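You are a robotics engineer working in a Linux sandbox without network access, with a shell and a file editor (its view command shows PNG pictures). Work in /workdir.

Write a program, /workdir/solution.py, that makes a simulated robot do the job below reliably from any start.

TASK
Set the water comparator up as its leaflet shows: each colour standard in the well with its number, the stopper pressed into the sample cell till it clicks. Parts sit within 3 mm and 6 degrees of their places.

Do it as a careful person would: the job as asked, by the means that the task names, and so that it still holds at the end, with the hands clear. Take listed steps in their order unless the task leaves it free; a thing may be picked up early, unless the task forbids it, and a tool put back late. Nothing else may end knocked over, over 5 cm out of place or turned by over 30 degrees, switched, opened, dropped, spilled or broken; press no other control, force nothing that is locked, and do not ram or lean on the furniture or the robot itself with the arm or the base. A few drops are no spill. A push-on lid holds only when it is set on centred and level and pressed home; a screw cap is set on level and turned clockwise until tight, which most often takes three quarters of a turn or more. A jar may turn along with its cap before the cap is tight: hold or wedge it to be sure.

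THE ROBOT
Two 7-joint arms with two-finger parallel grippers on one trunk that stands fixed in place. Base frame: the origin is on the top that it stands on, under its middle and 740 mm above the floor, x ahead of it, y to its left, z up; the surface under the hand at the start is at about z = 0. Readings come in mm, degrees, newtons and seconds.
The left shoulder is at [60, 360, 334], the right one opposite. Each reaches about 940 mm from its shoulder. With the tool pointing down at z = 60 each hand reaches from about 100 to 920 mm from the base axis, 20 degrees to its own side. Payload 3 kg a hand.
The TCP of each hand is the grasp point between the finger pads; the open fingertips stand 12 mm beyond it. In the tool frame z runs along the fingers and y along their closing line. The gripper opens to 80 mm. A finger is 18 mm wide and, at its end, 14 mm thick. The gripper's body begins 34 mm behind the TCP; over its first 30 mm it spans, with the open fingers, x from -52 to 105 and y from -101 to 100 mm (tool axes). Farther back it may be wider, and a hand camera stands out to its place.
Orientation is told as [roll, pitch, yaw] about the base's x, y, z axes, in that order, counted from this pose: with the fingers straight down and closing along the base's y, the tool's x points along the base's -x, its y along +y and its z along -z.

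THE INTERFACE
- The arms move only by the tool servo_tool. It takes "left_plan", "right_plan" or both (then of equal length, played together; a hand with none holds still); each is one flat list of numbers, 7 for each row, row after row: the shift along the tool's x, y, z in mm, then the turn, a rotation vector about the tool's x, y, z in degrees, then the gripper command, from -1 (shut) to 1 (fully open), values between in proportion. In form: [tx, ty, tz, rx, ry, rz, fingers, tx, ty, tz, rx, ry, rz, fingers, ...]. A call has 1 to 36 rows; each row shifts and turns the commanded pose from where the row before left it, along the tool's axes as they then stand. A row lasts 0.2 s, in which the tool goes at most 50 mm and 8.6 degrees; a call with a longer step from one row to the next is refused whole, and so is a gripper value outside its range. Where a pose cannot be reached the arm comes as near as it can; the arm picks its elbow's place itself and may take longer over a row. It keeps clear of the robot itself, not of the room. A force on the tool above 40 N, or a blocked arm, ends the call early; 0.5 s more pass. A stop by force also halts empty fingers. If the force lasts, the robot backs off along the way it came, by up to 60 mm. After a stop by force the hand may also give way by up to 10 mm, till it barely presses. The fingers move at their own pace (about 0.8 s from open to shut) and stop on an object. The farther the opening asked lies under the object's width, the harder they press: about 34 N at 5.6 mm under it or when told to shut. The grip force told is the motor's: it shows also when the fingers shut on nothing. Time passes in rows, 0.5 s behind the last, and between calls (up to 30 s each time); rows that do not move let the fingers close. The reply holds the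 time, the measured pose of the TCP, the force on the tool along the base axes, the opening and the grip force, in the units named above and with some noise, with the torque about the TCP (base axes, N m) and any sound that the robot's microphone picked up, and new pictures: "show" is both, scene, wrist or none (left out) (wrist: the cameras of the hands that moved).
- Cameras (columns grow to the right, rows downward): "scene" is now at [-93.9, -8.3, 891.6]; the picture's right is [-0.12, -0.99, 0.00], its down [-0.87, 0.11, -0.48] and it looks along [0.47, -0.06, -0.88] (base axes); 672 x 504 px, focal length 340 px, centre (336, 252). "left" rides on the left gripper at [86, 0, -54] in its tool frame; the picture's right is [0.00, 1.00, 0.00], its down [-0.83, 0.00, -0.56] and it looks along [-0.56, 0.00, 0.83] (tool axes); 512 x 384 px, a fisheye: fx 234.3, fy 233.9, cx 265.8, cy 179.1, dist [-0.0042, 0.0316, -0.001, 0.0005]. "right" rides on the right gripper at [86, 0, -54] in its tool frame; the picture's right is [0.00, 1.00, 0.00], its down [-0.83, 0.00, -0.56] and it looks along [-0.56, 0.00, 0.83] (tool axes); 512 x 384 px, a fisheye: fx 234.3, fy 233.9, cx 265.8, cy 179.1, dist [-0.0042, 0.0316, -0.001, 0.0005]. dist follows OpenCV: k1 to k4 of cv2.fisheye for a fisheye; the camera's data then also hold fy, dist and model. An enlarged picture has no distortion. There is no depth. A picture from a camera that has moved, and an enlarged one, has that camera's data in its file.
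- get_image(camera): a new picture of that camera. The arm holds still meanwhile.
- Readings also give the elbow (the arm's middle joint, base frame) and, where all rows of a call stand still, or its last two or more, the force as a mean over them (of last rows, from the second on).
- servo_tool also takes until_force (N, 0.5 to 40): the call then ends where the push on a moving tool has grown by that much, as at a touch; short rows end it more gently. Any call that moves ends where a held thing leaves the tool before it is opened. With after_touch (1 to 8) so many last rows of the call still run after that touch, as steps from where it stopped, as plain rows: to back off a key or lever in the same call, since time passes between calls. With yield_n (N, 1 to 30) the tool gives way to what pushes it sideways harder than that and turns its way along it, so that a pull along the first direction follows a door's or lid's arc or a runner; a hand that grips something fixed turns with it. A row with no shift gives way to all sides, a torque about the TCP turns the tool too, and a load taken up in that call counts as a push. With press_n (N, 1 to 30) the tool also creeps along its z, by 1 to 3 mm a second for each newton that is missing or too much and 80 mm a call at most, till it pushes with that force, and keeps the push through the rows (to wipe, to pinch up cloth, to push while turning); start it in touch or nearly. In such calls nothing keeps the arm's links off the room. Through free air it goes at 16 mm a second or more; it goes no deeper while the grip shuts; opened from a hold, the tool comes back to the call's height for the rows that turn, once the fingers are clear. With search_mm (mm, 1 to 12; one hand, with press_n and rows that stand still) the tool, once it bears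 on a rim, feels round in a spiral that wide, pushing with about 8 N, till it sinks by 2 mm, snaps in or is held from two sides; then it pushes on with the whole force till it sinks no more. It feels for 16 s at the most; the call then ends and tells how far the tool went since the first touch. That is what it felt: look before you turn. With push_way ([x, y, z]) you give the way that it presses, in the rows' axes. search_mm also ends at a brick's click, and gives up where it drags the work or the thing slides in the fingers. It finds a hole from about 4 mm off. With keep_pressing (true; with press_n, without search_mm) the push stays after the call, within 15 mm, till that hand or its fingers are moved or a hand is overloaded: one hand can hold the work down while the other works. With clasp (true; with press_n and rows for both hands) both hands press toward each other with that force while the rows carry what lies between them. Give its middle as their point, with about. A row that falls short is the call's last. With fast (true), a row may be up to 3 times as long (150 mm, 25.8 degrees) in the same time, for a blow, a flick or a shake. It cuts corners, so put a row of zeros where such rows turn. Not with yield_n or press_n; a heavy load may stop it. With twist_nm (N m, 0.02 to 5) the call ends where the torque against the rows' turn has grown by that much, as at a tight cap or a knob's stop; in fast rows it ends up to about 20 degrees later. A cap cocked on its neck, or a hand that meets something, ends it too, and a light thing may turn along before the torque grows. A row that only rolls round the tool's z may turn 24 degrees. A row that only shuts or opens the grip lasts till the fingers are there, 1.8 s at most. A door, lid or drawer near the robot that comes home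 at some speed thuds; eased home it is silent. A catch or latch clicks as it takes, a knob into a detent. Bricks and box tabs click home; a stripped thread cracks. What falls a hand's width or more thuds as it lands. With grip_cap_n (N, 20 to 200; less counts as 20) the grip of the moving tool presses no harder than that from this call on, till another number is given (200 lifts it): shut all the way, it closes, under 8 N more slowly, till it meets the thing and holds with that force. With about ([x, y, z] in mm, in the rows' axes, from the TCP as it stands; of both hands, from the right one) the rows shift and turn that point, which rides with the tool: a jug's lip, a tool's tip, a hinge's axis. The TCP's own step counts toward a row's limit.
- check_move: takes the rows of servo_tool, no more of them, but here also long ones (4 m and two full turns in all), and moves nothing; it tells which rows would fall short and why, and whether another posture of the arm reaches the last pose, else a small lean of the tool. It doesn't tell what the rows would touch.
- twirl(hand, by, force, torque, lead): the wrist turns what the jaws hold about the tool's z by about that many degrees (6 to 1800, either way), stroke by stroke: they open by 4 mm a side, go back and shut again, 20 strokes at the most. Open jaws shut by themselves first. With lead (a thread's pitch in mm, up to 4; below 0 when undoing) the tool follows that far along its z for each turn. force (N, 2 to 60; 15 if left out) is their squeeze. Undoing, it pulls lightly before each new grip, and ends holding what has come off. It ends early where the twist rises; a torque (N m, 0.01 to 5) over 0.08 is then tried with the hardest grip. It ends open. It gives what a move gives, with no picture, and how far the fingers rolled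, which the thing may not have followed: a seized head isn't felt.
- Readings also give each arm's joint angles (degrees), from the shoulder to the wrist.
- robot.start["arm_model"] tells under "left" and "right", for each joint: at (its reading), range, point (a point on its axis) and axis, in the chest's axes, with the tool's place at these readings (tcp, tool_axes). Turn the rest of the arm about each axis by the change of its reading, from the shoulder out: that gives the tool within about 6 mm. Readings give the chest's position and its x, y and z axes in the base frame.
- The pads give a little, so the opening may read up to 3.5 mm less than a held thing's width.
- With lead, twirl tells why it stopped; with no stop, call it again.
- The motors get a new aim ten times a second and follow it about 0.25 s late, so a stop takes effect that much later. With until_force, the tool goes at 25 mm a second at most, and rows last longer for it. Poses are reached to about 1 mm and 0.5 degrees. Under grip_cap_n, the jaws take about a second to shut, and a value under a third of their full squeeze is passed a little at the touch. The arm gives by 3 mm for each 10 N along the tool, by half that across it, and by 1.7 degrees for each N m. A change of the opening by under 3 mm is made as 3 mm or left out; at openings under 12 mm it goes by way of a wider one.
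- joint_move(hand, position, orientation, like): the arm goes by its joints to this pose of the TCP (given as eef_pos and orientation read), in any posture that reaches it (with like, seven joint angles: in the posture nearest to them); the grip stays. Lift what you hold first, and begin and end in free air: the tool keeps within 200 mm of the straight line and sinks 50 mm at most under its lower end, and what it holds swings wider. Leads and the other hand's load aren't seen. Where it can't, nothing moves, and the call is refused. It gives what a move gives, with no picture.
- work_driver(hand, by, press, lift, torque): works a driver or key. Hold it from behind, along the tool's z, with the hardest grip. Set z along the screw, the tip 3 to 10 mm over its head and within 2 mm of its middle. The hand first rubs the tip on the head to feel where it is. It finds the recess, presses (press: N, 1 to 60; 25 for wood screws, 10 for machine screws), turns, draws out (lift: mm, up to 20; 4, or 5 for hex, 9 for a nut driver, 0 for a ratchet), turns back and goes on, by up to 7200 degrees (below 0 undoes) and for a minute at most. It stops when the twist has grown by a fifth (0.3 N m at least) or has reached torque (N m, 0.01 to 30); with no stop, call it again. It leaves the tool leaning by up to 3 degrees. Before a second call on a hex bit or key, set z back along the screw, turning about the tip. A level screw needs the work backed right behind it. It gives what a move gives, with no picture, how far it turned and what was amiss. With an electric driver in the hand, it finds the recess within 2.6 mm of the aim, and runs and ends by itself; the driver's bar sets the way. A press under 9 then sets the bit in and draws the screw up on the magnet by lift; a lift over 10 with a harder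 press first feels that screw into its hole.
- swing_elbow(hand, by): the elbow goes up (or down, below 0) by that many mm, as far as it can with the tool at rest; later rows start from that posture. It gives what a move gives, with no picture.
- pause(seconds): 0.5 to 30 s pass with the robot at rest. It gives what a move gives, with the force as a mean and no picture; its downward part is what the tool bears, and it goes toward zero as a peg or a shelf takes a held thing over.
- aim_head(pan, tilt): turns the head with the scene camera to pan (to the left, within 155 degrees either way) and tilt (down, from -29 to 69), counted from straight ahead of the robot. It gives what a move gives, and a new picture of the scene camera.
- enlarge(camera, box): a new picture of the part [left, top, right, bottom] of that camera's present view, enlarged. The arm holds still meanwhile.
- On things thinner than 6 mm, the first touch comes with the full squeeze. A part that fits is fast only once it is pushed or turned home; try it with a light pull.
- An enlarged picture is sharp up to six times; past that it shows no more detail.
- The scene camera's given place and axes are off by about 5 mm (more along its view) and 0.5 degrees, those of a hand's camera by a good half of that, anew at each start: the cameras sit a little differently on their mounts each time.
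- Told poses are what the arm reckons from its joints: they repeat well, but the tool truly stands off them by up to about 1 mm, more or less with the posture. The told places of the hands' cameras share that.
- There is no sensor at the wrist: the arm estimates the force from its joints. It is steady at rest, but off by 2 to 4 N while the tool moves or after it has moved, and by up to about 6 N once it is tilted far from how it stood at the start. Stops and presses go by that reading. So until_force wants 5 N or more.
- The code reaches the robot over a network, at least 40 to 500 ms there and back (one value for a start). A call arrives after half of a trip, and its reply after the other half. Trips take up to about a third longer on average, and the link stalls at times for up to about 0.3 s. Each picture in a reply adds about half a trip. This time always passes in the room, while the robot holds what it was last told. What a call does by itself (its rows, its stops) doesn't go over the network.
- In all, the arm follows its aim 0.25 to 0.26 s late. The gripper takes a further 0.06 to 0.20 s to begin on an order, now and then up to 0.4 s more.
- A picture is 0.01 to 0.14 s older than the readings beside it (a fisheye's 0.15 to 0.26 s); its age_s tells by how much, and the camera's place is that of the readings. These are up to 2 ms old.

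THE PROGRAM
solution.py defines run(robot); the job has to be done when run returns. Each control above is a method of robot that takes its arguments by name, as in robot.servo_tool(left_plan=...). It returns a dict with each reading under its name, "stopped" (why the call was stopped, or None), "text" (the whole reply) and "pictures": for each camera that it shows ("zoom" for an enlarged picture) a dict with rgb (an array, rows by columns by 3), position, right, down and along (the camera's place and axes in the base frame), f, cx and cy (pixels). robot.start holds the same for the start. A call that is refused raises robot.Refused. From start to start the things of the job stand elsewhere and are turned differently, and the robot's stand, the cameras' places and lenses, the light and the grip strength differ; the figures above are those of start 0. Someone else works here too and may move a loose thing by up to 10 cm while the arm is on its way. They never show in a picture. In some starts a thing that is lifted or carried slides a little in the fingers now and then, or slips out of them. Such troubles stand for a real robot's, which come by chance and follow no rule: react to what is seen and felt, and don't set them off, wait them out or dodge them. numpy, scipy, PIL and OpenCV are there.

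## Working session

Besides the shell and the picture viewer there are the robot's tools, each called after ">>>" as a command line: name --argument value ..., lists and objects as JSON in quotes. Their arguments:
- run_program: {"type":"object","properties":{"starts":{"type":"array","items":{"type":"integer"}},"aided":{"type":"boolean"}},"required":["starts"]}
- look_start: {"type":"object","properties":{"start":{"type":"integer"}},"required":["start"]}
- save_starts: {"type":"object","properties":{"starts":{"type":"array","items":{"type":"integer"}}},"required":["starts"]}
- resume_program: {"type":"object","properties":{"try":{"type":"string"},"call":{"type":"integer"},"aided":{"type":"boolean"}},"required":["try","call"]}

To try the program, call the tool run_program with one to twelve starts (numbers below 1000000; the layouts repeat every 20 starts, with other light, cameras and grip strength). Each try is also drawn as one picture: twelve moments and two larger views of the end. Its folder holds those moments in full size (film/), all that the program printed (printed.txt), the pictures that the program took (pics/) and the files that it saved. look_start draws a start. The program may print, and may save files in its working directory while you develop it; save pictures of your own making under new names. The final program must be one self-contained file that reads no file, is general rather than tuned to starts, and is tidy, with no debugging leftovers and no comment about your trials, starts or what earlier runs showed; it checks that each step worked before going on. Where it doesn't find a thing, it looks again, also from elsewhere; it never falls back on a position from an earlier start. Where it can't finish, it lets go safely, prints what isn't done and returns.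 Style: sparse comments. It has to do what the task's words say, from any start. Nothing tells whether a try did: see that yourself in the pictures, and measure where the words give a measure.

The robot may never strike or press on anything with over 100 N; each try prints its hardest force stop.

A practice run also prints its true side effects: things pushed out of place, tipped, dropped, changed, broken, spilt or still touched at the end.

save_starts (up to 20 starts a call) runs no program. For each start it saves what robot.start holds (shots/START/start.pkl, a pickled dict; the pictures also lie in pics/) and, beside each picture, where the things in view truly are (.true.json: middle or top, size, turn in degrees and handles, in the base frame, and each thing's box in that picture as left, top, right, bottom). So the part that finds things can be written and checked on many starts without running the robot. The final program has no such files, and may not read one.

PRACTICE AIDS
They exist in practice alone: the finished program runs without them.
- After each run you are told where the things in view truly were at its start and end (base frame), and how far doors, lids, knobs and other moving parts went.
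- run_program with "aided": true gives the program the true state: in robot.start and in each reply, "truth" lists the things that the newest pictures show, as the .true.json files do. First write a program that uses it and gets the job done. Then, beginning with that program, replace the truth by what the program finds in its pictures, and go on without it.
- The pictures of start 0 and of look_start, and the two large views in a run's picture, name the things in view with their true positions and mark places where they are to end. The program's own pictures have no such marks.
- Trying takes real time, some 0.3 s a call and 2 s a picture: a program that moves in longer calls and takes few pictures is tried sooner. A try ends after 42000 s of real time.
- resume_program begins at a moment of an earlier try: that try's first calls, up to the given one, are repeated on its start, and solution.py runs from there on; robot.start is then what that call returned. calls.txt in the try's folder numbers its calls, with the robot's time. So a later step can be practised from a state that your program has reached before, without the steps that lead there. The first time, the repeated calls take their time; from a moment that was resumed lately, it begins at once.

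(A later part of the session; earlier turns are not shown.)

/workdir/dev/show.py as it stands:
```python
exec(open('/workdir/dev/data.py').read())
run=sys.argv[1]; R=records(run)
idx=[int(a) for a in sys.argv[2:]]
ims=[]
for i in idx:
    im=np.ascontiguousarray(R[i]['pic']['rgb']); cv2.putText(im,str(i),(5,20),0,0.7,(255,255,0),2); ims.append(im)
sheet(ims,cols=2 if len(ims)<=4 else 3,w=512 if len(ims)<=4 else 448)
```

>>> run_program --starts '[60,62,63,64,66,67,68,70,71,76]' --aided true

```text
start 60: the program ran to its end; ended at 710 s after 310 calls; force stops 0; side effects: none; picture: runs/019_start60/film.png
truly, at the start (base frame, mm): orange colour standard middle [367.0, 247.0, 49.0], turned -90.0 degrees; yellow colour standard middle [292.0, 295.0, 49.0], turned -90.0 degrees; green colour standard middle [367.0, 199.0, 49.0], turned -90.0 degrees; teal colour standard middle [292.0, 199.0, 49.0], turned -90.0 degrees; blue colour standard middle [367.0, 295.0, 49.0], turned -90.0 degrees; purple colour standard middle [292.0, 247.0, 49.0], turned -90.0 degrees; sample cell middle [317.0, -313.0, 43.0], turned 125.0 degrees; opal screen middle [442.0, -200.0, 47.0], turned -90.0 degrees; cell stopper middle [410.0, -258.0, 22.0], turned 147.0 degrees; comparator leaflet middle [594.0, -68.0, 133.0], turned -91.0 degrees; blue work t-shirt middle [355.0, 567.0, 44.0], its own corners (two of the hem, then the upper outer ends) [[450.0, 577.0, 5.0], [345.0, 548.0, 2.0], [435.0, 697.0, 12.0], [425.0, 508.0, 1.0]], the middle of its top edge [244.0, 600.0, 5.0], 12% lying open; blue parts board middle [347.0, 0.0, 18.0], turned -90.0 degrees; comparator block middle [314.0, 0.0, 32.0], turned -90.0 degrees
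truly, at the end (base frame, mm): orange colour standard middle [304.0, 116.0, 61.0], turned -90.0 degrees; yellow colour standard middle [436.0, 124.0, 20.0], turned 0.0 degrees; green colour standard middle [304.0, 42.0, 61.0], turned -89.0 degrees; teal colour standard middle [304.0, -42.0, 61.0], turned -110.0 degrees; blue colour standard middle [304.0, -79.0, 61.0], turned -90.0 degrees; purple colour standard middle [447.0, 223.0, 20.0], turned -179.0 degrees; sample cell middle [304.0, 0.0, 55.0], turned 171.0 degrees; opal screen middle [442.0, -200.0, 47.0], turned -90.0 degrees; cell stopper middle [397.0, -126.0, 22.0], turned -52.0 degrees; blue parts board middle [347.0, 0.0, 18.0], turned -90.0 degrees; comparator block middle [314.0, 0.0, 32.0], turned -90.0 degrees; comparator leaflet middle [595.0, -68.0, 133.0], turned -92.0 degrees; blue work t-shirt middle [355.0, 567.0, 44.0], its own corners (two of the hem, then the upper outer ends) [[450.0, 577.0, 5.0], [345.0, 548.0, 2.0], [435.0, 697.0, 12.0], [425.0, 508.0, 1.0]], the middle of its top edge [244.0, 600.0, 5.0], 12% lying open
not done ['stopper', 'yellow standard', 'purple standard']

start 62: the program ran to its end; ended at 886 s after 368 calls; force stops 0; side effects: none; picture: runs/019_start62/film.png
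truly, at the start (base frame, mm): orange colour standard middle [367.0, 247.0, 49.0], turned -90.0 degrees; yellow colour standard middle [292.0, 295.0, 49.0], turned -90.0 degrees; green colour standard middle [367.0, 199.0, 49.0], turned -90.0 degrees; teal colour standard middle [292.0, 199.0, 49.0], turned -90.0 degrees; blue colour standard middle [367.0, 295.0, 49.0], turned -90.0 degrees; purple colour standard middle [292.0, 247.0, 49.0], turned -90.0 degrees; sample cell middle [238.0, -127.0, 43.0], turned 50.0 degrees; opal screen middle [442.0, -200.0, 47.0], turned -90.0 degrees; cell stopper middle [395.0, -254.0, 22.0], turned 110.0 degrees; comparator leaflet middle [606.0, 10.0, 133.0], turned -92.0 degrees; blue work t-shirt middle [355.0, 567.0, 44.0], its own corners (two of the hem, then the upper outer ends) [[450.0, 577.0, 5.0], [345.0, 548.0, 2.0], [435.0, 697.0, 12.0], [425.0, 508.0, 1.0]], the middle of its top edge [244.0, 600.0, 5.0], 12% lying open; comparator block middle [314.0, 0.0, 32.0], turned -90.0 degrees; blue parts board middle [347.0, 0.0, 18.0], turned -90.0 degrees
truly, at the end (base frame, mm): orange colour standard middle [304.0, 116.0, 61.0], turned -90.0 degrees; yellow colour standard middle [304.0, 79.0, 61.0], turned -90.0 degrees; green colour standard middle [304.0, 42.0, 61.0], turned -90.0 degrees; teal colour standard middle [132.0, 122.0, 8.0], turned -92.0 degrees; blue colour standard middle [304.0, -79.0, 61.0], turned -81.0 degrees; purple colour standard middle [304.0, -116.0, 61.0], turned 85.0 degrees; sample cell middle [326.0, 28.0, 64.0], turned -44.0 degrees; opal screen middle [442.0, -200.0, 47.0], turned -90.0 degrees; cell stopper middle [395.0, -254.0, 22.0], turned 110.0 degrees; comparator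 block middle [314.0, 0.0, 32.0], turned -90.0 degrees; blue parts board middle [347.0, 0.0, 18.0], turned -90.0 degrees; comparator leaflet middle [606.0, 10.0, 133.0], turned -92.0 degrees
not done ['sample cell', 'stopper', 'teal standard']

start 63: the program ran to its end; ended at 1017 s after 395 calls; force stops 0; side effects: none; picture: runs/019_start63/film.png
truly, at the start (base frame, mm): orange colour standard middle [367.0, 197.0, 49.0], turned -90.0 degrees; yellow colour standard middle [292.0, 245.0, 49.0], turned -90.0 degrees; green colour standard middle [367.0, 149.0, 49.0], turned -90.0 degrees; teal colour standard middle [292.0, 149.0, 49.0], turned -90.0 degrees; blue colour standard middle [367.0, 245.0, 49.0], turned -90.0 degrees; purple colour standard middle [292.0, 197.0, 49.0], turned -90.0 degrees; sample cell middle [226.0, -281.0, 43.0], turned -61.0 degrees; opal screen middle [442.0, -250.0, 47.0], turned -90.0 degrees; cell stopper middle [409.0, -286.0, 22.0], turned -134.0 degrees; comparator leaflet middle [607.0, -106.0, 133.0], turned -92.0 degrees; comparator block middle [314.0, -50.0, 32.0], turned -90.0 degrees; blue parts board middle [347.0, -50.0, 18.0], turned -90.0 degrees; blue work t-shirt middle [355.0, 517.0, 44.0], its own corners (two of the hem, then the upper outer ends) [[450.0, 527.0, 5.0], [345.0, 498.0, 2.0], [435.0, 647.0, 12.0], [425.0, 458.0, 1.0]], the middle of its top edge [244.0, 550.0, 5.0], 12% lying open
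truly, at the end (base frame, mm): orange colour standard middle [304.0, 66.0, 61.0], turned -90.0 degrees; yellow colour standard middle [304.0, 29.0, 61.0], turned -89.0 degrees; green colour standard middle [304.0, -8.0, 61.0], turned -89.0 degrees; teal colour standard middle [304.0, -92.0, 61.0], turned -90.0 degrees; blue colour standard middle [304.0, -129.0, 61.0], turned -97.0 degrees; purple colour standard middle [304.0, -166.0, 61.0], turned 169.0 degrees; sample cell middle [128.0, -295.0, 12.0], turned 60.0 degrees; opal screen middle [442.0, -250.0, 47.0], turned -90.0 degrees; cell stopper middle [409.0, -286.0, 22.0], turned -134.0 degrees; comparator block middle [314.0, -50.0, 32.0], turned -90.0 degrees; blue parts board middle [347.0, -50.0, 18.0], turned -90.0 degrees; comparator leaflet middle [607.0, -106.0, 133.0], turned -92.0 degrees
not done ['sample cell', 'stopper']

start 64: the program ran to its end; ended at 1256 s after 502 calls; force stops 0; side effects: test standard9 broken; picture: runs/019_start64/film.png
truly, at the start (base frame, mm): orange colour standard middle [367.0, 197.0, 49.0], turned -90.0 degrees; yellow colour standard middle [292.0, 245.0, 49.0], turned -90.0 degrees; green colour standard middle [367.0, 149.0, 49.0], turned -90.0 degrees; teal colour standard middle [292.0, 149.0, 49.0], turned -90.0 degrees; blue colour standard middle [367.0, 245.0, 49.0], turned -90.0 degrees; purple colour standard middle [292.0, 197.0, 49.0], turned -90.0 degrees; sample cell middle [285.0, -274.0, 43.0], turned 89.0 degrees; opal screen middle [442.0, -250.0, 47.0], turned -90.0 degrees; cell stopper middle [397.0, -353.0, 22.0], turned 46.0 degrees; comparator leaflet middle [619.0, -32.0, 133.0], turned -92.0 degrees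; comparator block middle [314.0, -50.0, 32.0], turned -90.0 degrees; blue parts board middle [347.0, -50.0, 18.0], turned -90.0 degrees
truly, at the end (base frame, mm): orange colour standard middle [304.0, 66.0, 61.0], turned -90.0 degrees; yellow colour standard middle [437.0, 72.0, 20.0], turned 0.0 degrees; green colour standard middle [304.0, -8.0, 61.0], turned -90.0 degrees; teal colour standard middle [286.0, 120.0, 40.0], turned -158.0 degrees; blue colour standard middle [-8888.0, 7377.0, -60762.0], turned -19.0 degrees; purple colour standard middle [306.0, -260.0, 49.0], turned -103.0 degrees; sample cell middle [286.0, -83.0, 64.0], turned 13.0 degrees; opal screen middle [442.0, -250.0, 47.0], turned -90.0 degrees; cell stopper middle [397.0, -353.0, 22.0], turned 46.0 degrees
the purple standard is not where it was seen
not done ['sample cell', 'stopper', 'yellow standard', 'teal standard', 'blue standard', 'purple standard']

start 66: the program ran to its end; ended at 1549 s after 601 calls; force stops 0; side effects: none; picture: runs/019_start66/film.png
truly, at the start (base frame, mm): orange colour standard middle [317.0, 147.0, 49.0], turned -90.0 degrees; yellow colour standard middle [242.0, 195.0, 49.0], turned -90.0 degrees; green colour standard middle [317.0, 99.0, 49.0], turned -90.0 degrees; teal colour standard middle [242.0, 99.0, 49.0], turned -90.0 degrees; blue colour standard middle [317.0, 195.0, 49.0], turned -90.0 degrees; purple colour standard middle [242.0, 147.0, 49.0], turned -90.0 degrees; sample cell middle [265.0, -323.0, 43.0], turned -164.0 degrees; opal screen middle [392.0, -300.0, 47.0], turned -90.0 degrees; cell stopper middle [280.0, -438.0, 22.0], turned -54.0 degrees; comparator leaflet middle [568.0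, -82.0, 133.0], turned -86.0 degrees
truly, at the end (base frame, mm): orange colour standard middle [254.0, 16.0, 61.0], turned -90.0 degrees; yellow colour standard middle [254.0, -21.0, 61.0], turned -89.0 degrees; green colour standard middle [254.0, -58.0, 61.0], turned -90.0 degrees; teal colour standard middle [13.0, 83.0, 8.0], turned 5.0 degrees; blue colour standard middle [254.0, -179.0, 61.0], turned -124.0 degrees; purple colour standard middle [41.0, 52.0, 8.0], turned -163.0 degrees; sample cell middle [254.0, -100.0, 55.0], turned 165.0 degrees; opal screen middle [392.0, -300.0, 47.0], turned -90.0 degrees; cell stopper middle [254.0, -100.0, 88.0], turned -88.0 degrees
not done ['teal standard', 'purple standard']

start 67: the program ran to its end; ended at 645 s after 299 calls; force stops 0; side effects: none; picture: runs/019_start67/film.png
truly, at the start (base frame, mm): orange colour standard middle [367.0, 297.0, 49.0], turned -90.0 degrees; yellow colour standard middle [292.0, 345.0, 49.0], turned -90.0 degrees; green colour standard middle [367.0, 249.0, 49.0], turned -90.0 degrees; teal colour standard middle [292.0, 249.0, 49.0], turned -90.0 degrees; blue colour standard middle [367.0, 345.0, 49.0], turned -90.0 degrees; purple colour standard middle [292.0, 297.0, 49.0], turned -90.0 degrees; sample cell middle [259.0, -291.0, 43.0], turned 26.0 degrees; opal screen middle [442.0, -150.0, 47.0], turned -90.0 degrees; cell stopper middle [403.0, -223.0, 22.0], turned -8.0 degrees; comparator leaflet middle [602.0, 95.0, 133.0], turned -93.0 degrees; blue work t-shirt middle [355.0, 617.0, 44.0], its own corners (two of the hem, then the upper outer ends) [[450.0, 627.0, 5.0], [345.0, 598.0, 2.0], [435.0, 747.0, 12.0], [425.0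, 558.0, 1.0]], the middle of its top edge [244.0, 650.0, 5.0], 12% lying open; comparator block middle [314.0, 50.0, 32.0], turned -90.0 degrees; blue parts board middle [347.0, 50.0, 18.0], turned -90.0 degrees
truly, at the end (base frame, mm): orange colour standard middle [304.0, 166.0, 61.0], turned -90.0 degrees; yellow colour standard middle [304.0, 129.0, 61.0], turned -90.0 degrees; green colour standard middle [304.0, 92.0, 61.0], turned -91.0 degrees; teal colour standard middle [304.0, 8.0, 61.0], turned -42.0 degrees; blue colour standard middle [304.0, -29.0, 61.0], turned -91.0 degrees; purple colour standard middle [304.0, -66.0, 61.0], turned -91.0 degrees; sample cell middle [304.0, 50.0, 55.0], turned 31.0 degrees; opal screen middle [442.0, -150.0, 47.0], turned -90.0 degrees; cell stopper middle [304.0, 50.0, 88.0], turned 29.0 degrees; comparator block middle [314.0, 50.0, 32.0], turned -90.0 degrees; blue parts board middle [347.0, 50.0, 18.0], turned -90.0 degrees; comparator leaflet middle [602.0, 95.0, 133.0], turned -93.0 degrees
not done []

start 68: the program ran to its end; ended at 768 s after 346 calls; force stops 0; side effects: none; picture: runs/019_start68/film.png
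truly, at the start (base frame, mm): orange colour standard middle [367.0, 247.0, 49.0], turned -90.0 degrees; yellow colour standard middle [292.0, 295.0, 49.0], turned -90.0 degrees; green colour standard middle [367.0, 199.0, 49.0], turned -90.0 degrees; teal colour standard middle [292.0, 199.0, 49.0], turned -90.0 degrees; blue colour standard middle [367.0, 295.0, 49.0], turned -90.0 degrees; purple colour standard middle [292.0, 247.0, 49.0], turned -90.0 degrees; sample cell middle [227.0, -284.0, 43.0], turned 148.0 degrees; opal screen middle [442.0, -200.0, 47.0], turned -90.0 degrees; cell stopper middle [331.0, -337.0, 22.0], turned -146.0 degrees; comparator leaflet middle [616.0, -35.0, 133.0], turned -88.0 degrees; comparator block middle [314.0, 0.0, 32.0], turned -90.0 degrees
truly, at the end (base frame, mm): orange colour standard middle [304.0, 116.0, 61.0], turned -90.0 degrees; yellow colour standard middle [304.0, 79.0, 61.0], turned -90.0 degrees; green colour standard middle [304.0, 42.0, 61.0], turned -98.0 degrees; teal colour standard middle [304.0, -42.0, 61.0], turned -89.0 degrees; blue colour standard middle [304.0, -79.0, 61.0], turned -90.0 degrees; purple colour standard middle [304.0, -116.0, 61.0], turned -90.0 degrees; sample cell middle [304.0, 0.0, 55.0], turned 149.0 degrees; opal screen middle [442.0, -200.0, 47.0], turned -90.0 degrees; cell stopper middle [304.0, 0.0, 88.0], turned -146.0 degrees; comparator block middle [314.0, 0.0, 32.0], turned -90.0 degrees; blue parts board middle [347.0, 0.0, 18.0], turned -90.0 degrees; comparator leaflet middle [616.0, -35.0, 133.0], turned -88.0 degrees
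not done []

start 70: the program ran to its end; ended at 1100 s after 397 calls; force stops 0; side effects: none; picture: runs/019_start70/film.png
truly, at the start (base frame, mm): orange colour standard middle [367.0, 347.0, 49.0], turned -90.0 degrees; yellow colour standard middle [292.0, 395.0, 49.0], turned -90.0 degrees; green colour standard middle [367.0, 299.0, 49.0], turned -90.0 degrees; teal colour standard middle [292.0, 299.0, 49.0], turned -90.0 degrees; blue colour standard middle [367.0, 395.0, 49.0], turned -90.0 degrees; purple colour standard middle [292.0, 347.0, 49.0], turned -90.0 degrees; sample cell middle [236.0, -130.0, 43.0], turned 103.0 degrees; opal screen middle [442.0, -100.0, 47.0], turned -90.0 degrees; cell stopper middle [393.0, -209.0, 22.0], turned -7.0 degrees; comparator leaflet middle [612.0, 71.0, 133.0], turned -85.0 degrees; blue work t-shirt middle [355.0, 667.0, 44.0], its own corners (two of the hem, then the upper outer ends) [[450.0, 677.0, 5.0], [345.0, 648.0, 2.0], [435.0, 797.0, 12.0], [425.0, 608.0, 1.0]], the middle of its top edge [244.0, 700.0, 5.0], 12% lying open; comparator block middle [314.0, 100.0, 32.0], turned -90.0 degrees; blue parts board middle [347.0, 100.0, 18.0], turned -90.0 degrees
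truly, at the end (base frame, mm): orange colour standard middle [304.0, 216.0, 61.0], turned -91.0 degrees; yellow colour standard middle [304.0, 179.0, 61.0], turned -90.0 degrees; green colour standard middle [304.0, 142.0, 61.0], turned 50.0 degrees; teal colour standard middle [304.0, 58.0, 61.0], turned -95.0 degrees; blue colour standard middle [304.0, 21.0, 61.0], turned -90.0 degrees; purple colour standard middle [304.0, -16.0, 61.0], turned -91.0 degrees; sample cell middle [198.0, -56.0, 19.0], turned 118.0 degrees; opal screen middle [442.0, -100.0, 47.0], turned -90.0 degrees; cell stopper middle [393.0, -209.0, 22.0], turned -7.0 degrees; comparator block middle [314.0, 100.0, 32.0], turned -90.0 degrees; blue parts board middle [347.0, 100.0, 18.0], turned -90.0 degrees; comparator leaflet middle [612.0, 71.0, 133.0], turned -85.0 degrees
not done ['sample cell', 'stopper']

start 71: the program ran to its end; ended at 688 s after 251 calls; force stops 0; side effects: none; picture: runs/019_start71/film.png
truly, at the start (base frame, mm): orange colour standard middle [367.0, 247.0, 49.0], turned -90.0 degrees; yellow colour standard middle [292.0, 295.0, 49.0], turned -90.0 degrees; green colour standard middle [367.0, 199.0, 49.0], turned -90.0 degrees; teal colour standard middle [292.0, 199.0, 49.0], turned -90.0 degrees; blue colour standard middle [367.0, 295.0, 49.0], turned -90.0 degrees; purple colour standard middle [292.0, 247.0, 49.0], turned -90.0 degrees; sample cell middle [228.0, -141.0, 43.0], turned -142.0 degrees; opal screen middle [442.0, -200.0, 47.0], turned -90.0 degrees; cell stopper middle [381.0, -334.0, 22.0], turned 60.0 degrees; comparator leaflet middle [614.0, 5.0, 133.0], turned -86.0 degrees; blue parts board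 middle [347.0, 0.0, 18.0], turned -90.0 degrees; comparator block middle [314.0, 0.0, 32.0], turned -90.0 degrees; blue work t-shirt middle [355.0, 567.0, 44.0], its own corners (two of the hem, then the upper outer ends) [[450.0, 577.0, 5.0], [345.0, 548.0, 2.0], [435.0, 697.0, 12.0], [425.0, 508.0, 1.0]], the middle of its top edge [244.0, 600.0, 5.0], 12% lying open
truly, at the end (base frame, mm): orange colour standard middle [304.0, 116.0, 61.0], turned -89.0 degrees; yellow colour standard middle [304.0, 79.0, 61.0], turned -90.0 degrees; green colour standard middle [304.0, 42.0, 61.0], turned -101.0 degrees; teal colour standard middle [304.0, -42.0, 61.0], turned -90.0 degrees; blue colour standard middle [304.0, -79.0, 61.0], turned -91.0 degrees; purple colour standard middle [304.0, -116.0, 61.0], turned -26.0 degrees; sample cell middle [221.0, -65.0, 24.0], turned -89.0 degrees; opal screen middle [442.0, -200.0, 47.0], turned -90.0 degrees; cell stopper middle [381.0, -334.0, 22.0], turned 60.0 degrees; comparator block middle [314.0, 0.0, 32.0], turned -90.0 degrees; blue parts board middle [347.0, 0.0, 18.0], turned -90.0 degrees; comparator leaflet middle [614.0, 5.0, 133.0], turned -86.0 degrees
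not done ['sample cell', 'stopper']

start 76: the program ran to its end; ended at 703 s after 336 calls; force stops 0; side effects: none; picture: runs/019_start76/film.png
truly, at the start (base frame, mm): orange colour standard middle [317.0, 297.0, 49.0], turned -90.0 degrees; yellow colour standard middle [242.0, 345.0, 49.0], turned -90.0 degrees; green colour standard middle [317.0, 249.0, 49.0], turned -90.0 degrees; teal colour standard middle [242.0, 249.0, 49.0], turned -90.0 degrees; blue colour standard middle [317.0, 345.0, 49.0], turned -90.0 degrees; purple colour standard middle [242.0, 297.0, 49.0], turned -90.0 degrees; sample cell middle [207.0, -237.0, 43.0], turned 144.0 degrees; opal screen middle [392.0, -150.0, 47.0], turned -90.0 degrees; cell stopper middle [344.0, -253.0, 22.0], turned -1.0 degrees; comparator leaflet middle [559.0, 57.0, 133.0], turned -89.0 degrees; blue work t-shirt middle [305.0, 617.0, 44.0], its own corners (two of the hem, then the upper outer ends) [[400.0, 627.0, 5.0], [295.0, 598.0, 2.0], [385.0, 747.0, 12.0], [375.0, 558.0, 1.0]], the middle of its top edge [194.0, 650.0, 5.0], 12% lying open
truly, at the end (base frame, mm): orange colour standard middle [254.0, 166.0, 61.0], turned -90.0 degrees; yellow colour standard middle [254.0, 129.0, 61.0], turned -90.0 degrees; green colour standard middle [254.0, 92.0, 61.0], turned -79.0 degrees; teal colour standard middle [254.0, 8.0, 61.0], turned -90.0 degrees; blue colour standard middle [254.0, -29.0, 61.0], turned -90.0 degrees; purple colour standard middle [254.0, -66.0, 61.0], turned -90.0 degrees; sample cell middle [254.0, 50.0, 55.0], turned 145.0 degrees; opal screen middle [392.0, -150.0, 47.0], turned -90.0 degrees; cell stopper middle [254.0, 50.0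, 88.0], turned 40.0 degrees; comparator block middle [264.0, 50.0, 32.0], turned -90.0 degrees; blue parts board middle [297.0, 50.0, 18.0], turned -90.0 degrees; comparator leaflet middle [559.0, 57.0, 133.0], turned -89.0 degrees
not done []
```

```bash
cd /workdir; for d in runs/019_*; do echo "== $d"; grep -h 'DROPPED\|LANDED' $d/log.txt | sed 's/ standard//; s/sample //' | paste - - | sed 's/DROPPED//; s/after//; s/LANDED/->/' | tr -s ' \t' ' ' | cut -c1-170; done
```

```text
== runs/019_start60
 cell 201 mm at [ 309.2 -123.3 120.4] -> 17 cell [310.0, -170.0, 43.0] 0 126.0 seen [ 310.9 -170.3 43. ] lean 0
 stopper 188 mm at [343.6 -98. 100.5] -> 29 stopper [397.0, -126.0, 22.0] 180 -52.0 seen [ 398.9 -126.9 21.5] lean 0
 yellow 158 mm at [297.4 198.3 184.7] -> 49 yellow [282.0, 272.0, 44.0] 90 -35.0 seen [281.9 270.9 44. ] lean 90
 blue 98 mm at [365. 284.9 184.3] -> 74 blue [367.0, 295.0, 49.0] 0 -90.0 seen [368.4 295.2 49. ] lean 0
 purple 183 mm at [295.6 122.5 184.4] -> 86 purple [255.0, 164.0, 20.0] 90 65.0 seen [254.5 164.1 20. ] lean 90
== runs/019_start62
 cell 190 mm at [303.7 -0.5 119.8] -> 17 cell [326.0, 28.0, 64.0] 90 -44.0 seen None
 teal 203 mm at [299.6 55.9 183.8] -> 61 teal [132.0, 122.0, 8.0] 90 -92.0 seen [130.6 121.6 8. ] lean 90
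 blue 98 mm at [365.6 286.1 184.8] -> 77 blue [367.0, 295.0, 49.0] 0 -81.0 seen [365.4 293.4 49. ] lean 0
 purple 160 mm at [296.2 145.6 184.9] -> 89 purple [291.0, 232.0, 44.0] 90 180.0 seen [290. 231.3 44. ] lean 90
== runs/019_start63
 cell 177 mm at [ 279.3 -121.2 120.5] -> 15 cell [128.0, -295.0, 12.0] 90 60.0 seen None
 teal 98 mm at [293.3 140.5 185.1] -> 64 teal [292.0, 149.0, 49.0] 0 -90.0 seen [292.8 150. 49. ] lean 0
 blue 98 mm at [368. 235.9 184.7] -> 76 blue [367.0, 245.0, 49.0] 0 -96.0 seen [367.9 246.9 49. ] lean 0
 purple 114 mm at [294.5 142.1 185.3] -> 88 purple [291.0, 250.0, 44.0] 90 179.0 seen [291.3 252. 44. ] lean 90
== runs/019_start64
 cell 225 mm at [303.9 -59.3 120.5] -> 17 cell [286.0, -83.0, 64.0] 90 13.0 seen [287.1 -82.3 64. ] lean 90
 yellow 114 mm at [294.4 192.3 184.8] -> 33 yellow [220.0, 229.0, 20.0] 90 -89.0 seen [220.1 228.6 20. ] lean 90
 teal 181 mm at [298.5 28.9 185.4] -> 54 teal [286.0, 120.0, 40.0] 53 -158.0 seen [284.1 117.1 44. ] lean 90
 blue 205 mm at [344.1 103.2 185. ] -> 77 blue [351.0, 151.0, 73.0] 0 -85.0 seen [352.7 151. 73. ] lean 0
== runs/019_start66
 cell 201 mm at [ 255.7 -131.2 120.1] -> 17 cell [245.0, -146.0, 64.0] 90 -161.0 seen [ 246.1 -145.2 64. ] lean 90
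 stopper 91 mm at [ 271.9 -338. 84. ] -> 30 stopper [276.0, -407.0, 22.0] 0 -59.0 seen [ 277.3 -408.1 21.5] lean 0
 teal 181 mm at [249.3 -22.3 185.7] -> 52 teal [14.0, 82.0, 8.0] 90 5.0 seen None
 blue 206 mm at [295.7 56.1 185.7] -> 96 blue [317.0, 131.0, 44.0] 90 176.0 seen [318.7 131.8 44. ] lean 90
 purple 161 mm at [248.8 45.4 185.5] -> 109 purple [41.0, 52.0, 8.0] 90 -163.0 seen None
== runs/019_start67
 cell 134 mm at [ 276.1 -166.7 119.4] -> 17 cell [267.0, -230.0, 43.0] 0 30.0 seen [ 266.7 -230.1 43. ] lean 0
 stopper 112 mm at [ 367.8 -125.4 86.9] -> 29 stopper [380.0, -155.0, 22.0] 0 28.0 seen [ 380.2 -156.8 21.5] lean 0
 orange 53 mm at [368.3 296.1 160.6] -> 41 orange [367.0, 296.0, 49.0] 0 -90.0 seen [368. 295.6 49. ] lean 0
 green 221 mm at [307.9 100.2 184.1] -> 57 green [329.0, 153.0, 89.0] 0 -90.0 seen [330.5 151.5 89. ] lean 0
 teal 225 mm at [301.7 83.4 184.5] -> 67 teal [169.0, 204.0, 8.0] 90 91.0 seen [170.7 203.3 8. ] lean 90
== runs/019_start68
 cell 179 mm at [ 271. -121. 120.] -> 17 cell [258.0, -167.0, 43.0] 0 148.0 seen [ 256.4 -167.2 43. ] lean 0
 stopper 114 mm at [ 322. -214.6 87.8] -> 29 stopper [327.0, -271.0, 22.0] 0 -146.0 seen [ 327.1 -272.2 21.5] lean 0
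 green 135 mm at [340.4 130.8 185.7] -> 55 green [351.0, 160.0, 20.0] 90 -92.0 seen [351.6 159.5 20. ] lean 90
 teal 159 mm at [297.7 101.2 185.7] -> 79 teal [296.0, 146.0, 49.0] 0 -90.0 seen [297. 146. 49.] lean 0
 purple 137 mm at [293.8 168.7 184.6] -> 95 purple [291.0, 234.0, 73.0] 0 -90.0 seen [292.2 233.6 73. ] lean 0
== runs/019_start70
 cell 153 mm at [275.8 6.9 120.1] -> 17 cell [198.0, -56.0, 19.0] 104 118.0 seen None
 green 98 mm at [365.1 290.7 184.7] -> 61 green [339.0, 296.0, 44.0] 89 -87.0 seen [340.7 295.7 44. ] lean 90
 blue 61 mm at [368. 395.6 177.4] -> 90 blue [367.0, 395.0, 49.0] 0 -90.0 seen [369.9 396.2 49. ] lean 0
 purple 206 mm at [297. 201.2 185.4] -> 102 purple [294.0, 245.0, 49.0] 0 -90.0 seen [296.4 244.1 49. ] lean 0
== runs/019_start71
 cell 146 mm at [291.1 -26.3 120.1] -> 17 cell [221.0, -65.0, 24.0] 91 -89.0 seen [221.6 -66.3 24. ] lean 90
 green 200 mm at [315.2 70.1 184.4] -> 37 green [329.0, 109.0, 89.0] 1 -101.0 seen [330.3 107.9 89. ] lean 0
 blue 204 mm at [343.1 152.1 184.4] -> 53 blue [355.0, 214.0, 73.0] 0 -90.0 seen [355.7 213.2 73. ] lean 0
 purple 229 mm at [297.9 76.5 184.6] -> 65 purple [303.0, 183.0, 44.0] 89 -6.0 seen [303.3 182.7 44. ] lean 90
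== runs/019_start76
 cell 110 mm at [ 222.4 -138.1 119.5] -> 17 cell [214.0, -193.0, 43.0] 0 144.0 seen [ 214.5 -192.5 43. ] lean 0
 stopper 157 mm at [ 299.1 -101.6 94.3] -> 29 stopper [312.0, -149.0, 22.0] 0 39.0 seen [ 312.5 -148.6 21.5] lean 0
 orange 136 mm at [276.9 212. 165.4] -> 41 orange [290.0, 242.0, 73.0] 0 -90.0 seen [290.3 241.8 73. ] lean 0
 green 79 mm at [317.5 249.1 184.6] -> 59 green [317.0, 250.0, 49.0] 0 -80.0 seen [317.6 250.1 49. ] lean 0
 purple 137 mm at [244.3 218.6 184.7] -> 79 purple [242.0, 279.0, 73.0] 0 -90.0 seen [242.3 279.4 73. ] lean 0
```

```bash
cd /workdir; f(){ grep -v '^      #.*\] w [0-9.]* $' runs/019_start$1/log.txt | grep -v 'overview\|take_stock\|best teal standard n[19][0-9]* \[2[89]\|n1 .*err \[ *-\?[0-9.]* *-\?[0-9][0-9][0-9]\|\] block \|check_move' | sed 's/ standard//; s/sample //' | tr -s ' ' | cut -c1-150; }; f 60 | sed -n '14,75p' | uniq
```

```text
 [20] check cell [-0. 0.1 -0.1] done True 
 [20] choose === stopper left [-180. 25.] > [-15. 25.] slack 18.0 to [304.2 -0.6 87.3] lean 0 #63 
 [21] best stopper n1 [ 410. -258.2 21.5] lean 0 fit 1.09 err [ 0. -0.2 -0.5] ax 0 
 DROPPED stopper after 188 mm at [343.6 -98. 100.5]
 the stopper slipped out of the fingers
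 LANDED 29 stopper [397.0, -126.0, 22.0] 180 -52.0 seen [ 398.9 -126.9 21.5] lean 0
 [28] choose === stopper left [-210. 12.] > [15. 12.] slack 18.0 to [304.6 -0.3 87.7] lean 0 #89 
 [29] best stopper n1 [ 396. -125.3 21.5] lean 0 fit 0.72 err [-1. 0.7 -0.5] ax 180 
 [29] best stopper n8 [ 403.5 -129. 24. ] lean 90 fit 0.76 err [ 6.5 -3. 2. ] ax 90 
 [29] clear_for j [32.1, 31.4, 21.1, 122.1, -41.7, 22.4, -122.9] 
 [29] choose === stopper left [-200. 10.] > [-180. 10.] slack 18.0 to [ 367.2 -209.5 27. ] lean 90 #92 (15s)
 [30] best stopper n1 [ 404. -127.4 24. ] lean 90 fit 0.65 err [ 7. -1.4 2. ] ax 90 
 [30] best stopper n8 [ 397.2 -126.6 21.5] lean 180 fit 0.70 err [ 0.2 -0.6 -0.5] ax 0 
 neither hand can take the stopper
 [34] choose === stopper left [-210. 12.] > [15. 12.] slack 18.0 to [304.6 -0.3 87.7] lean 0 #107 
 [35] best stopper n1 [ 395.9 -125.2 21.5] lean 0 fit 0.74 err [-1.1 0.8 -0.5] ax 180 
 [35] best stopper n8 [ 403.3 -129.4 24. ] lean 90 fit 0.76 err [ 6.3 -3.4 2. ] ax 90 
 [35] choose === orange right [0. 0.] > [-0. 0.] slack 18.0 to [304.7 115.7 61.2] lean 0 #117 
 [36] best orange n1 [368. 246.2 49. ] lean 0 fit 1.00 err [ 1. -0.8 -0. ] ax 0 
 [37] best orange n1 [367.4 246.6 49. ] lean 0 fit 1.05 err [ 0.4 -0.4 -0. ] ax 0 
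 [38] in_hand moved [ 1.6 -0. 13.5] 0.3deg err [-0.4 -0.8 2.5] ax 0
 [39] in_hand moved [ 0. -0. 1.3] 0.0deg err [-0.3 -1. 0.5] ax 0
 #129 servo_tool 308.6 right [305.5, 115.6, 107.4] F [-1.7, -0.8, 1.7] w 14.4 ['stopped in row 18 (right hand): the force on the tool changed by as mu
 [39] sink height 1.6 
 [40] check orange [ 0. -0.2 0.2] done True 
 [40] choose === yellow right [0. 0.] > [0. 0.] slack 18.0 to [304. 78.5 60.2] lean 0 #132 
 [41] best yellow n1 [292.9 294.5 49. ] lean 0 fit 0.96 err [ 0.9 -0.5 -0. ] ax 0 
 [42] best yellow n1 [292.7 294.7 49. ] lean 0 fit 1.00 err [ 0.7 -0.3 -0. ] ax 0 
 DROPPED yellow after 158 mm at [297.4 198.3 184.7]
 the yellow slipped out of the fingers
 [46] best yellow n12 [293.1 290.1 49. ] lean 0 fit 0.56 err [11.1 18.1 5. ] ax 90 
 LANDED 49 yellow [282.0, 272.0, 44.0] 90 -35.0 seen [281.9 270.9 44. ] lean 90
 [48] choose === yellow right [55. 0.] > [90. 0.] slack 7.0 to [436. 120.7 23. ] lean 90 #160 (10s)
 [49] best yellow n1 [281.5 270.9 44. ] lean 90 fit 1.06 err [-0.5 -1.1 0. ] ax 1 
 [49] best yellow n11 [281.5 270.9 44. ] lean 90 fit 1.05 err [-0.5 -1.1 0. ] ax 1 
 [50] best yellow n1 [281.7 271.1 44. ] lean 90 fit 0.77 err [-0.3 -0.9 0. ] ax 0 
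 #168 servo_tool 396.3 right [436.3, 146.3, 43.6] F [-0.5, 1.8, 0.8] w 14.8 ['stopped in row 4 (right hand): the force on the tool changed by as much 
 [51] best yellow n1 [436.1 122.6 20.1] lean 90 fit 1.11 err [ 0.1 -1.4 0.1] ax 0 
 [51] best yellow n8 [436.1 122.6 20. ] lean 90 fit 1.11 err [ 0.1 -1.4 0. ] ax 0 
 [51] choose === yellow right [ 90. -20.] > [90. 70.] slack 7.0 to [436.4 10.7 52. ] lean 0 #171 
 [52] best yellow n1 [435.9 122.2 20.1] lean 90 fit 0.88 err [-0.1 -1.8 0.1] ax 0 
 [52] best yellow n8 [435.9 122.2 20. ] lean 90 fit 0.87 err [-0.1 -1.8 0. ] ax 0 
 [53] best yellow n1 [436.8 117.7 20.1] lean 90 fit 0.37 err [ 0.8 -6.3 0.1] ax 1 
 [53] clear_for j [23.3, 32.3, 25.6, 127.4, 8.6, 9.0, -54.7] 
 [53] choose === yellow right [ 90. -20.] > [90. 70.] slack 7.0 to [436.4 10.7 52. ] lean 0 #177 
 [54] best yellow n1 [436. 121.7 20.1] lean 90 fit 0.81 err [ 0. -2.3 0.1] ax 0 
 [54] best yellow n8 [291.7 247.2 49. ] lean 0 fit 0.41 err [-144.3 123.2 29. ] ax 90 
 [54] best yellow n8 [436. 121.8 20. ] lean 90 fit 0.81 err [ 0. -2.2 0. ] ax 0 
 [55] best yellow n1 [436.3 117.5 20.1] lean 90 fit 0.37 err [ 0.3 -6.5 0.1] ax 1 
 [55] clear_for j [25.2, 31.7, 24.0, 127.1, 10.8, 9.7, -55.8] 
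 [55] choose === yellow right [ 90. -20.] > [90. 70.] slack 7.0 to [436.4 10.7 52. ] lean 0 #182 
 [56] best yellow n1 [436. 122. 20.1] lean 90 fit 0.83 err [ 0. -2. 0.1] ax 0 
 [56] best yellow n8 [291.5 248.3 49. ] lean 0 fit 0.42 err [-144.5 124.3 29. ] ax 90 
 [56] best yellow n8 [436. 122.1 20. ] lean 90 fit 0.83 err [ 0. -1.9 0. ] ax 0 
 [57] best yellow n1 [436.3 119.3 20.1] lean 90 fit 0.33 err [ 0.3 -4.7 0.1] ax 1 
 [57] clear_for j [25.7, 31.6, 23.6, 127.4, 10.0, 8.9, -54.6] 
 [57] choose === green right [0. 0.] > [-0. 0.] slack 18.0 to [304.7 41.7 61.2] lean 0 #187 
 [58] best green n1 [367.4 198.4 49. ] lean 0 fit 1.03 err [ 0.4 -0.6 0. ] ax 0 
 [59] best green n1 [367.5 198.8 49. ] lean 0 fit 1.02 err [ 0.5 -0.2 0. ] ax 0 
 [60] in_hand moved [0.1 0. 0.6] 0.1deg err [ 0.4 -0.7 -0.8] ax 1
 #198 servo_tool 454.7 right [304.4, 41.6, 91.4] F [-0.4, 1.0, 0.3] w 16.3 ['stopped in row 19 (right hand): the force on the tool changed by as much 
 [60] sink height -0.1 
```

```bash
cd /workdir; python3 dev/show.py 019_start60 27 29 30 51 52 53; f(){ grep -v '^      #.*\] w [0-9.]* $' runs/019_start$1/log.txt | grep -v 'overview\|take_stock\|\] block \|check_move\|in_hand\|sink\|servo_tool\|clear_for\|fit [01].[019]\|fit -\|fit 0.[0-4]' | sed 's/ standard//; s/sample //' | tr -s ' ' | cut -c1-140; }; f 64 | uniq | head -70
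```

```text
 [8] choose === cell left [-0. 0.] > [-0. 0.] slack 18.0 to [304.9 -49.9 54.5] lean 0 #24 
 [9] best cell n1 [ 285.3 -274.2 43. ] lean 0 fit 0.87 err [ 0.3 -0.2 0. ] ax 0 
 [10] best cell n1 [ 286.9 -273.7 43. ] lean 0 fit 0.84 err [1.9 0.3 0. ] ax 0 
 DROPPED cell after 225 mm at [303.9 -59.3 120.5]
 the cell slipped out of the fingers
 [14] best cell n8 [287.1 -82.3 64. ] lean 90 fit 0.78 err [1.1 0.7 0. ] ax 180 
 LANDED 17 cell [286.0, -83.0, 64.0] 90 13.0 seen [287.1 -82.3 64. ] lean 90
 [16] choose === cell left [-77. -20.] > [-120. 70.] slack 7.0 to [437. 39.9 46. ] lean 0 #50 
 [17] best cell n1 [286.4 -83. 64. ] lean 90 fit 0.82 err [ 0.4 -0. 0. ] ax 179 
 [17] choose === cell left [-257. -27.] > [30. 63.] slack 7.0 to [ 287.1 -260.1 46. ] lean 0 #53 
 [18] best cell n1 [287.8 -83.8 64. ] lean 90 fit 0.72 err [ 1.8 -0.8 0. ] ax 3 
 [18] best cell n9 [286.7 -82.6 64. ] lean 90 fit 0.89 err [0.7 0.4 0. ] ax 179 
 [18] choose === cell left [-76. -20.] > [-120. 70.] slack 7.0 to [437. 39.9 46. ] lean 0 #56 
 [19] best cell n1 [286.7 -82.6 64. ] lean 90 fit 0.81 err [0.7 0.4 0. ] ax 180 
 [19] choose === cell left [-258. -27.] > [30. 63.] slack 7.0 to [ 287.1 -260.1 46. ] lean 0 #58 
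 [20] best cell n1 [287. -83.9 64. ] lean 90 fit 0.67 err [ 1. -0.9 0. ] ax 1 
 [20] best cell n9 [286.5 -82.8 64. ] lean 90 fit 0.87 err [0.5 0.2 0. ] ax 179 
 [20] choose === orange right [0. 0.] > [-0. 0.] slack 18.0 to [305. 66.1 60.7] lean 0 #70 
 [24] check orange [ 0. -0.3 0.7] done True 
 [24] choose === yellow right [0. 0.] > [0. 0.] slack 18.0 to [304.4 29.4 59.6] lean 0 #82 
 DROPPED yellow after 114 mm at [294.4 192.3 184.8]
 the yellow slipped out of the fingers
 [30] best cell n8 [287.2 -82.3 64. ] lean 90 fit 0.78 err [1.2 0.7 0. ] ax 180 
 LANDED 33 yellow [220.0, 229.0, 20.0] 90 -89.0 seen [220.1 228.6 20. ] lean 90
 [32] choose === yellow right [ 1. 20.] > [90. 20.] slack 18.0 to [437. 69.9 23. ] lean 90 #110 (8s)
 [35] choose === yellow right [ 90. -20.] > [90. 70.] slack 7.0 to [447. -40.1 52. ] lean 0 #121 
 [37] choose === yellow right [ 90. -20.] > [90. 70.] slack 7.0 to [447. -40.1 52. ] lean 0 #127 
 [38] best yellow n8 [437.2 69.5 20. ] lean 90 fit 0.89 err [ 0.2 -2.5 0. ] ax 0 
 [39] choose === yellow right [ 90. -20.] > [90. 70.] slack 7.0 to [447. -40.1 52. ] lean 0 #132 
 [41] choose === green right [0. 0.] > [-0. 0.] slack 18.0 to [304.9 -7.8 60.7] lean 0 #137 
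 [45] check green [0. 0.2 0.4] done True 
 [45] choose === teal right [ 0. 12.] > [-0. 12.] slack 18.0 to [304.3 -92. 60.6] lean 0 #150 
 [46] best teal n1 [292.5 149.1 49. ] lean 0 fit 0.82 err [ 0.5 0.1 -0. ] ax 0 
 [46] best teal n11 [292.6 149.1 49. ] lean 0 fit 0.82 err [ 0.6 0.1 -0. ] ax 0 
 [47] best teal n1 [292.3 149.1 49. ] lean 0 fit 0.89 err [ 0.3 0.1 -0. ] ax 0 
 DROPPED teal after 181 mm at [298.5 28.9 185.4]
 the teal slipped out of the fingers
 [51] best teal n12 [284.1 117.1 44. ] lean 90 fit 0.74 err [-1.9 -2.9 4. ] ax 52 
 [51] best cell n8 [287.2 -82.2 64. ] lean 90 fit 0.78 err [1.2 0.8 0. ] ax 180 
 LANDED 54 teal [286.0, 120.0, 40.0] 53 -158.0 seen [284.1 117.1 44. ] lean 90
 [53] choose === teal right [252. -27.] > [-90. 63.] slack 7.0 to [437.1 -40.1 52. ] lean 0 #178 
 [54] best teal n13 [271.3 92. 20. ] lean 90 fit 0.53 err [-14.7 -28. -20. ] ax 74 
 the teal is not where it was seen
 [58] best teal n12 [284. 117.2 44. ] lean 90 fit 0.75 err [-2. -2.8 4. ] ax 52 
 [58] best cell n8 [287.1 -82.2 64. ] lean 90 fit 0.78 err [1.1 0.8 0. ] ax 180 
 [58] choose === teal right [252. -27.] > [-90. 63.] slack 7.0 to [437. -40.1 52. ] lean 0 #194 
 [59] best teal n12 [260.8 98.7 20. ] lean 90 fit 0.54 err [-25.2 -21.3 -20. ] ax 57 
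 the teal is not where it was seen
 [63] best teal n12 [284.1 117.2 44. ] lean 90 fit 0.74 err [-1.9 -2.8 4. ] ax 52 
 [63] best cell n8 [287.2 -82.2 64. ] lean 90 fit 0.77 err [1.2 0.8 0. ] ax 179 
 [63] choose === teal right [252. -27.] > [-90. 63.] slack 7.0 to [437. -40.1 52. ] lean 0 #209 
 [64] best teal n12 [261. 100.3 20. ] lean 90 fit 0.56 err [-25. -19.7 -20. ] ax 55 
 neither hand can take the teal
 [68] best teal n12 [284.2 117.4 44. ] lean 90 fit 0.72 err [-1.8 -2.6 4. ] ax 52 
 [68] best cell n8 [287.2 -82.3 64. ] lean 90 fit 0.78 err [1.2 0.7 0. ] ax 179 
 [68] choose === blue right [15. 12.] > [15. 12.] slack 18.0 to [ 304.8 -128.8 60.8] lean 0 #224 
 [69] best blue n1 [366.9 244.9 49. ] lean 0 fit 0.82 err [-0.1 -0.1 0. ] ax 0 
 [69] best blue n8 [367. 245. 49.] lean 0 fit 0.82 err [-0. -0. 0.] ax 0 
 [69] best blue n13 [367.1 245.1 49. ] lean 0 fit 0.70 err [0.1 0.1 0. ] ax 0 
 [70] best blue n1 [366.6 244.9 49. ] lean 0 fit 0.87 err [-0.4 -0.1 0. ] ax 0 
 DROPPED blue after 205 mm at [344.1 103.2 185. ]
 the blue slipped out of the fingers
 [74] best blue n12 [365.8 155.4 49. ] lean 0 fit 0.82 err [ 14.8 4.4 -24. ] ax 0 
 [74] best teal n12 [284.1 117.4 44. ] lean 90 fit 0.71 err [-1.9 -2.6 4. ] ax 52 
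 [74] best cell n10 [ 290.9 -100.5 64. ] lean 90 fit 0.74 err [ 4.9 -17.5 0. ] ax 2 
 LANDED 77 blue [351.0, 151.0, 73.0] 0 -85.0 seen [352.7 151. 73. ] lean 0
 [76] choose === blue left [ 0. 12.] > [-0. 12.] slack 18.0 to [ 304.8 -128.8 60.7] lean 0 #259 
 [77] best blue n1 [352.1 150.8 73. ] lean 0 fit 0.63 err [ 1.1 -0.2 0. ] ax 0 
 [77] best blue n11 [363.9 151.4 49. ] lean 0 fit 0.73 err [ 12.9 0.4 -24. ] ax 0 
 [77] best blue n12 [352.1 150.8 73. ] lean 0 fit 0.63 err [ 1.1 -0.2 0. ] ax 0 
```

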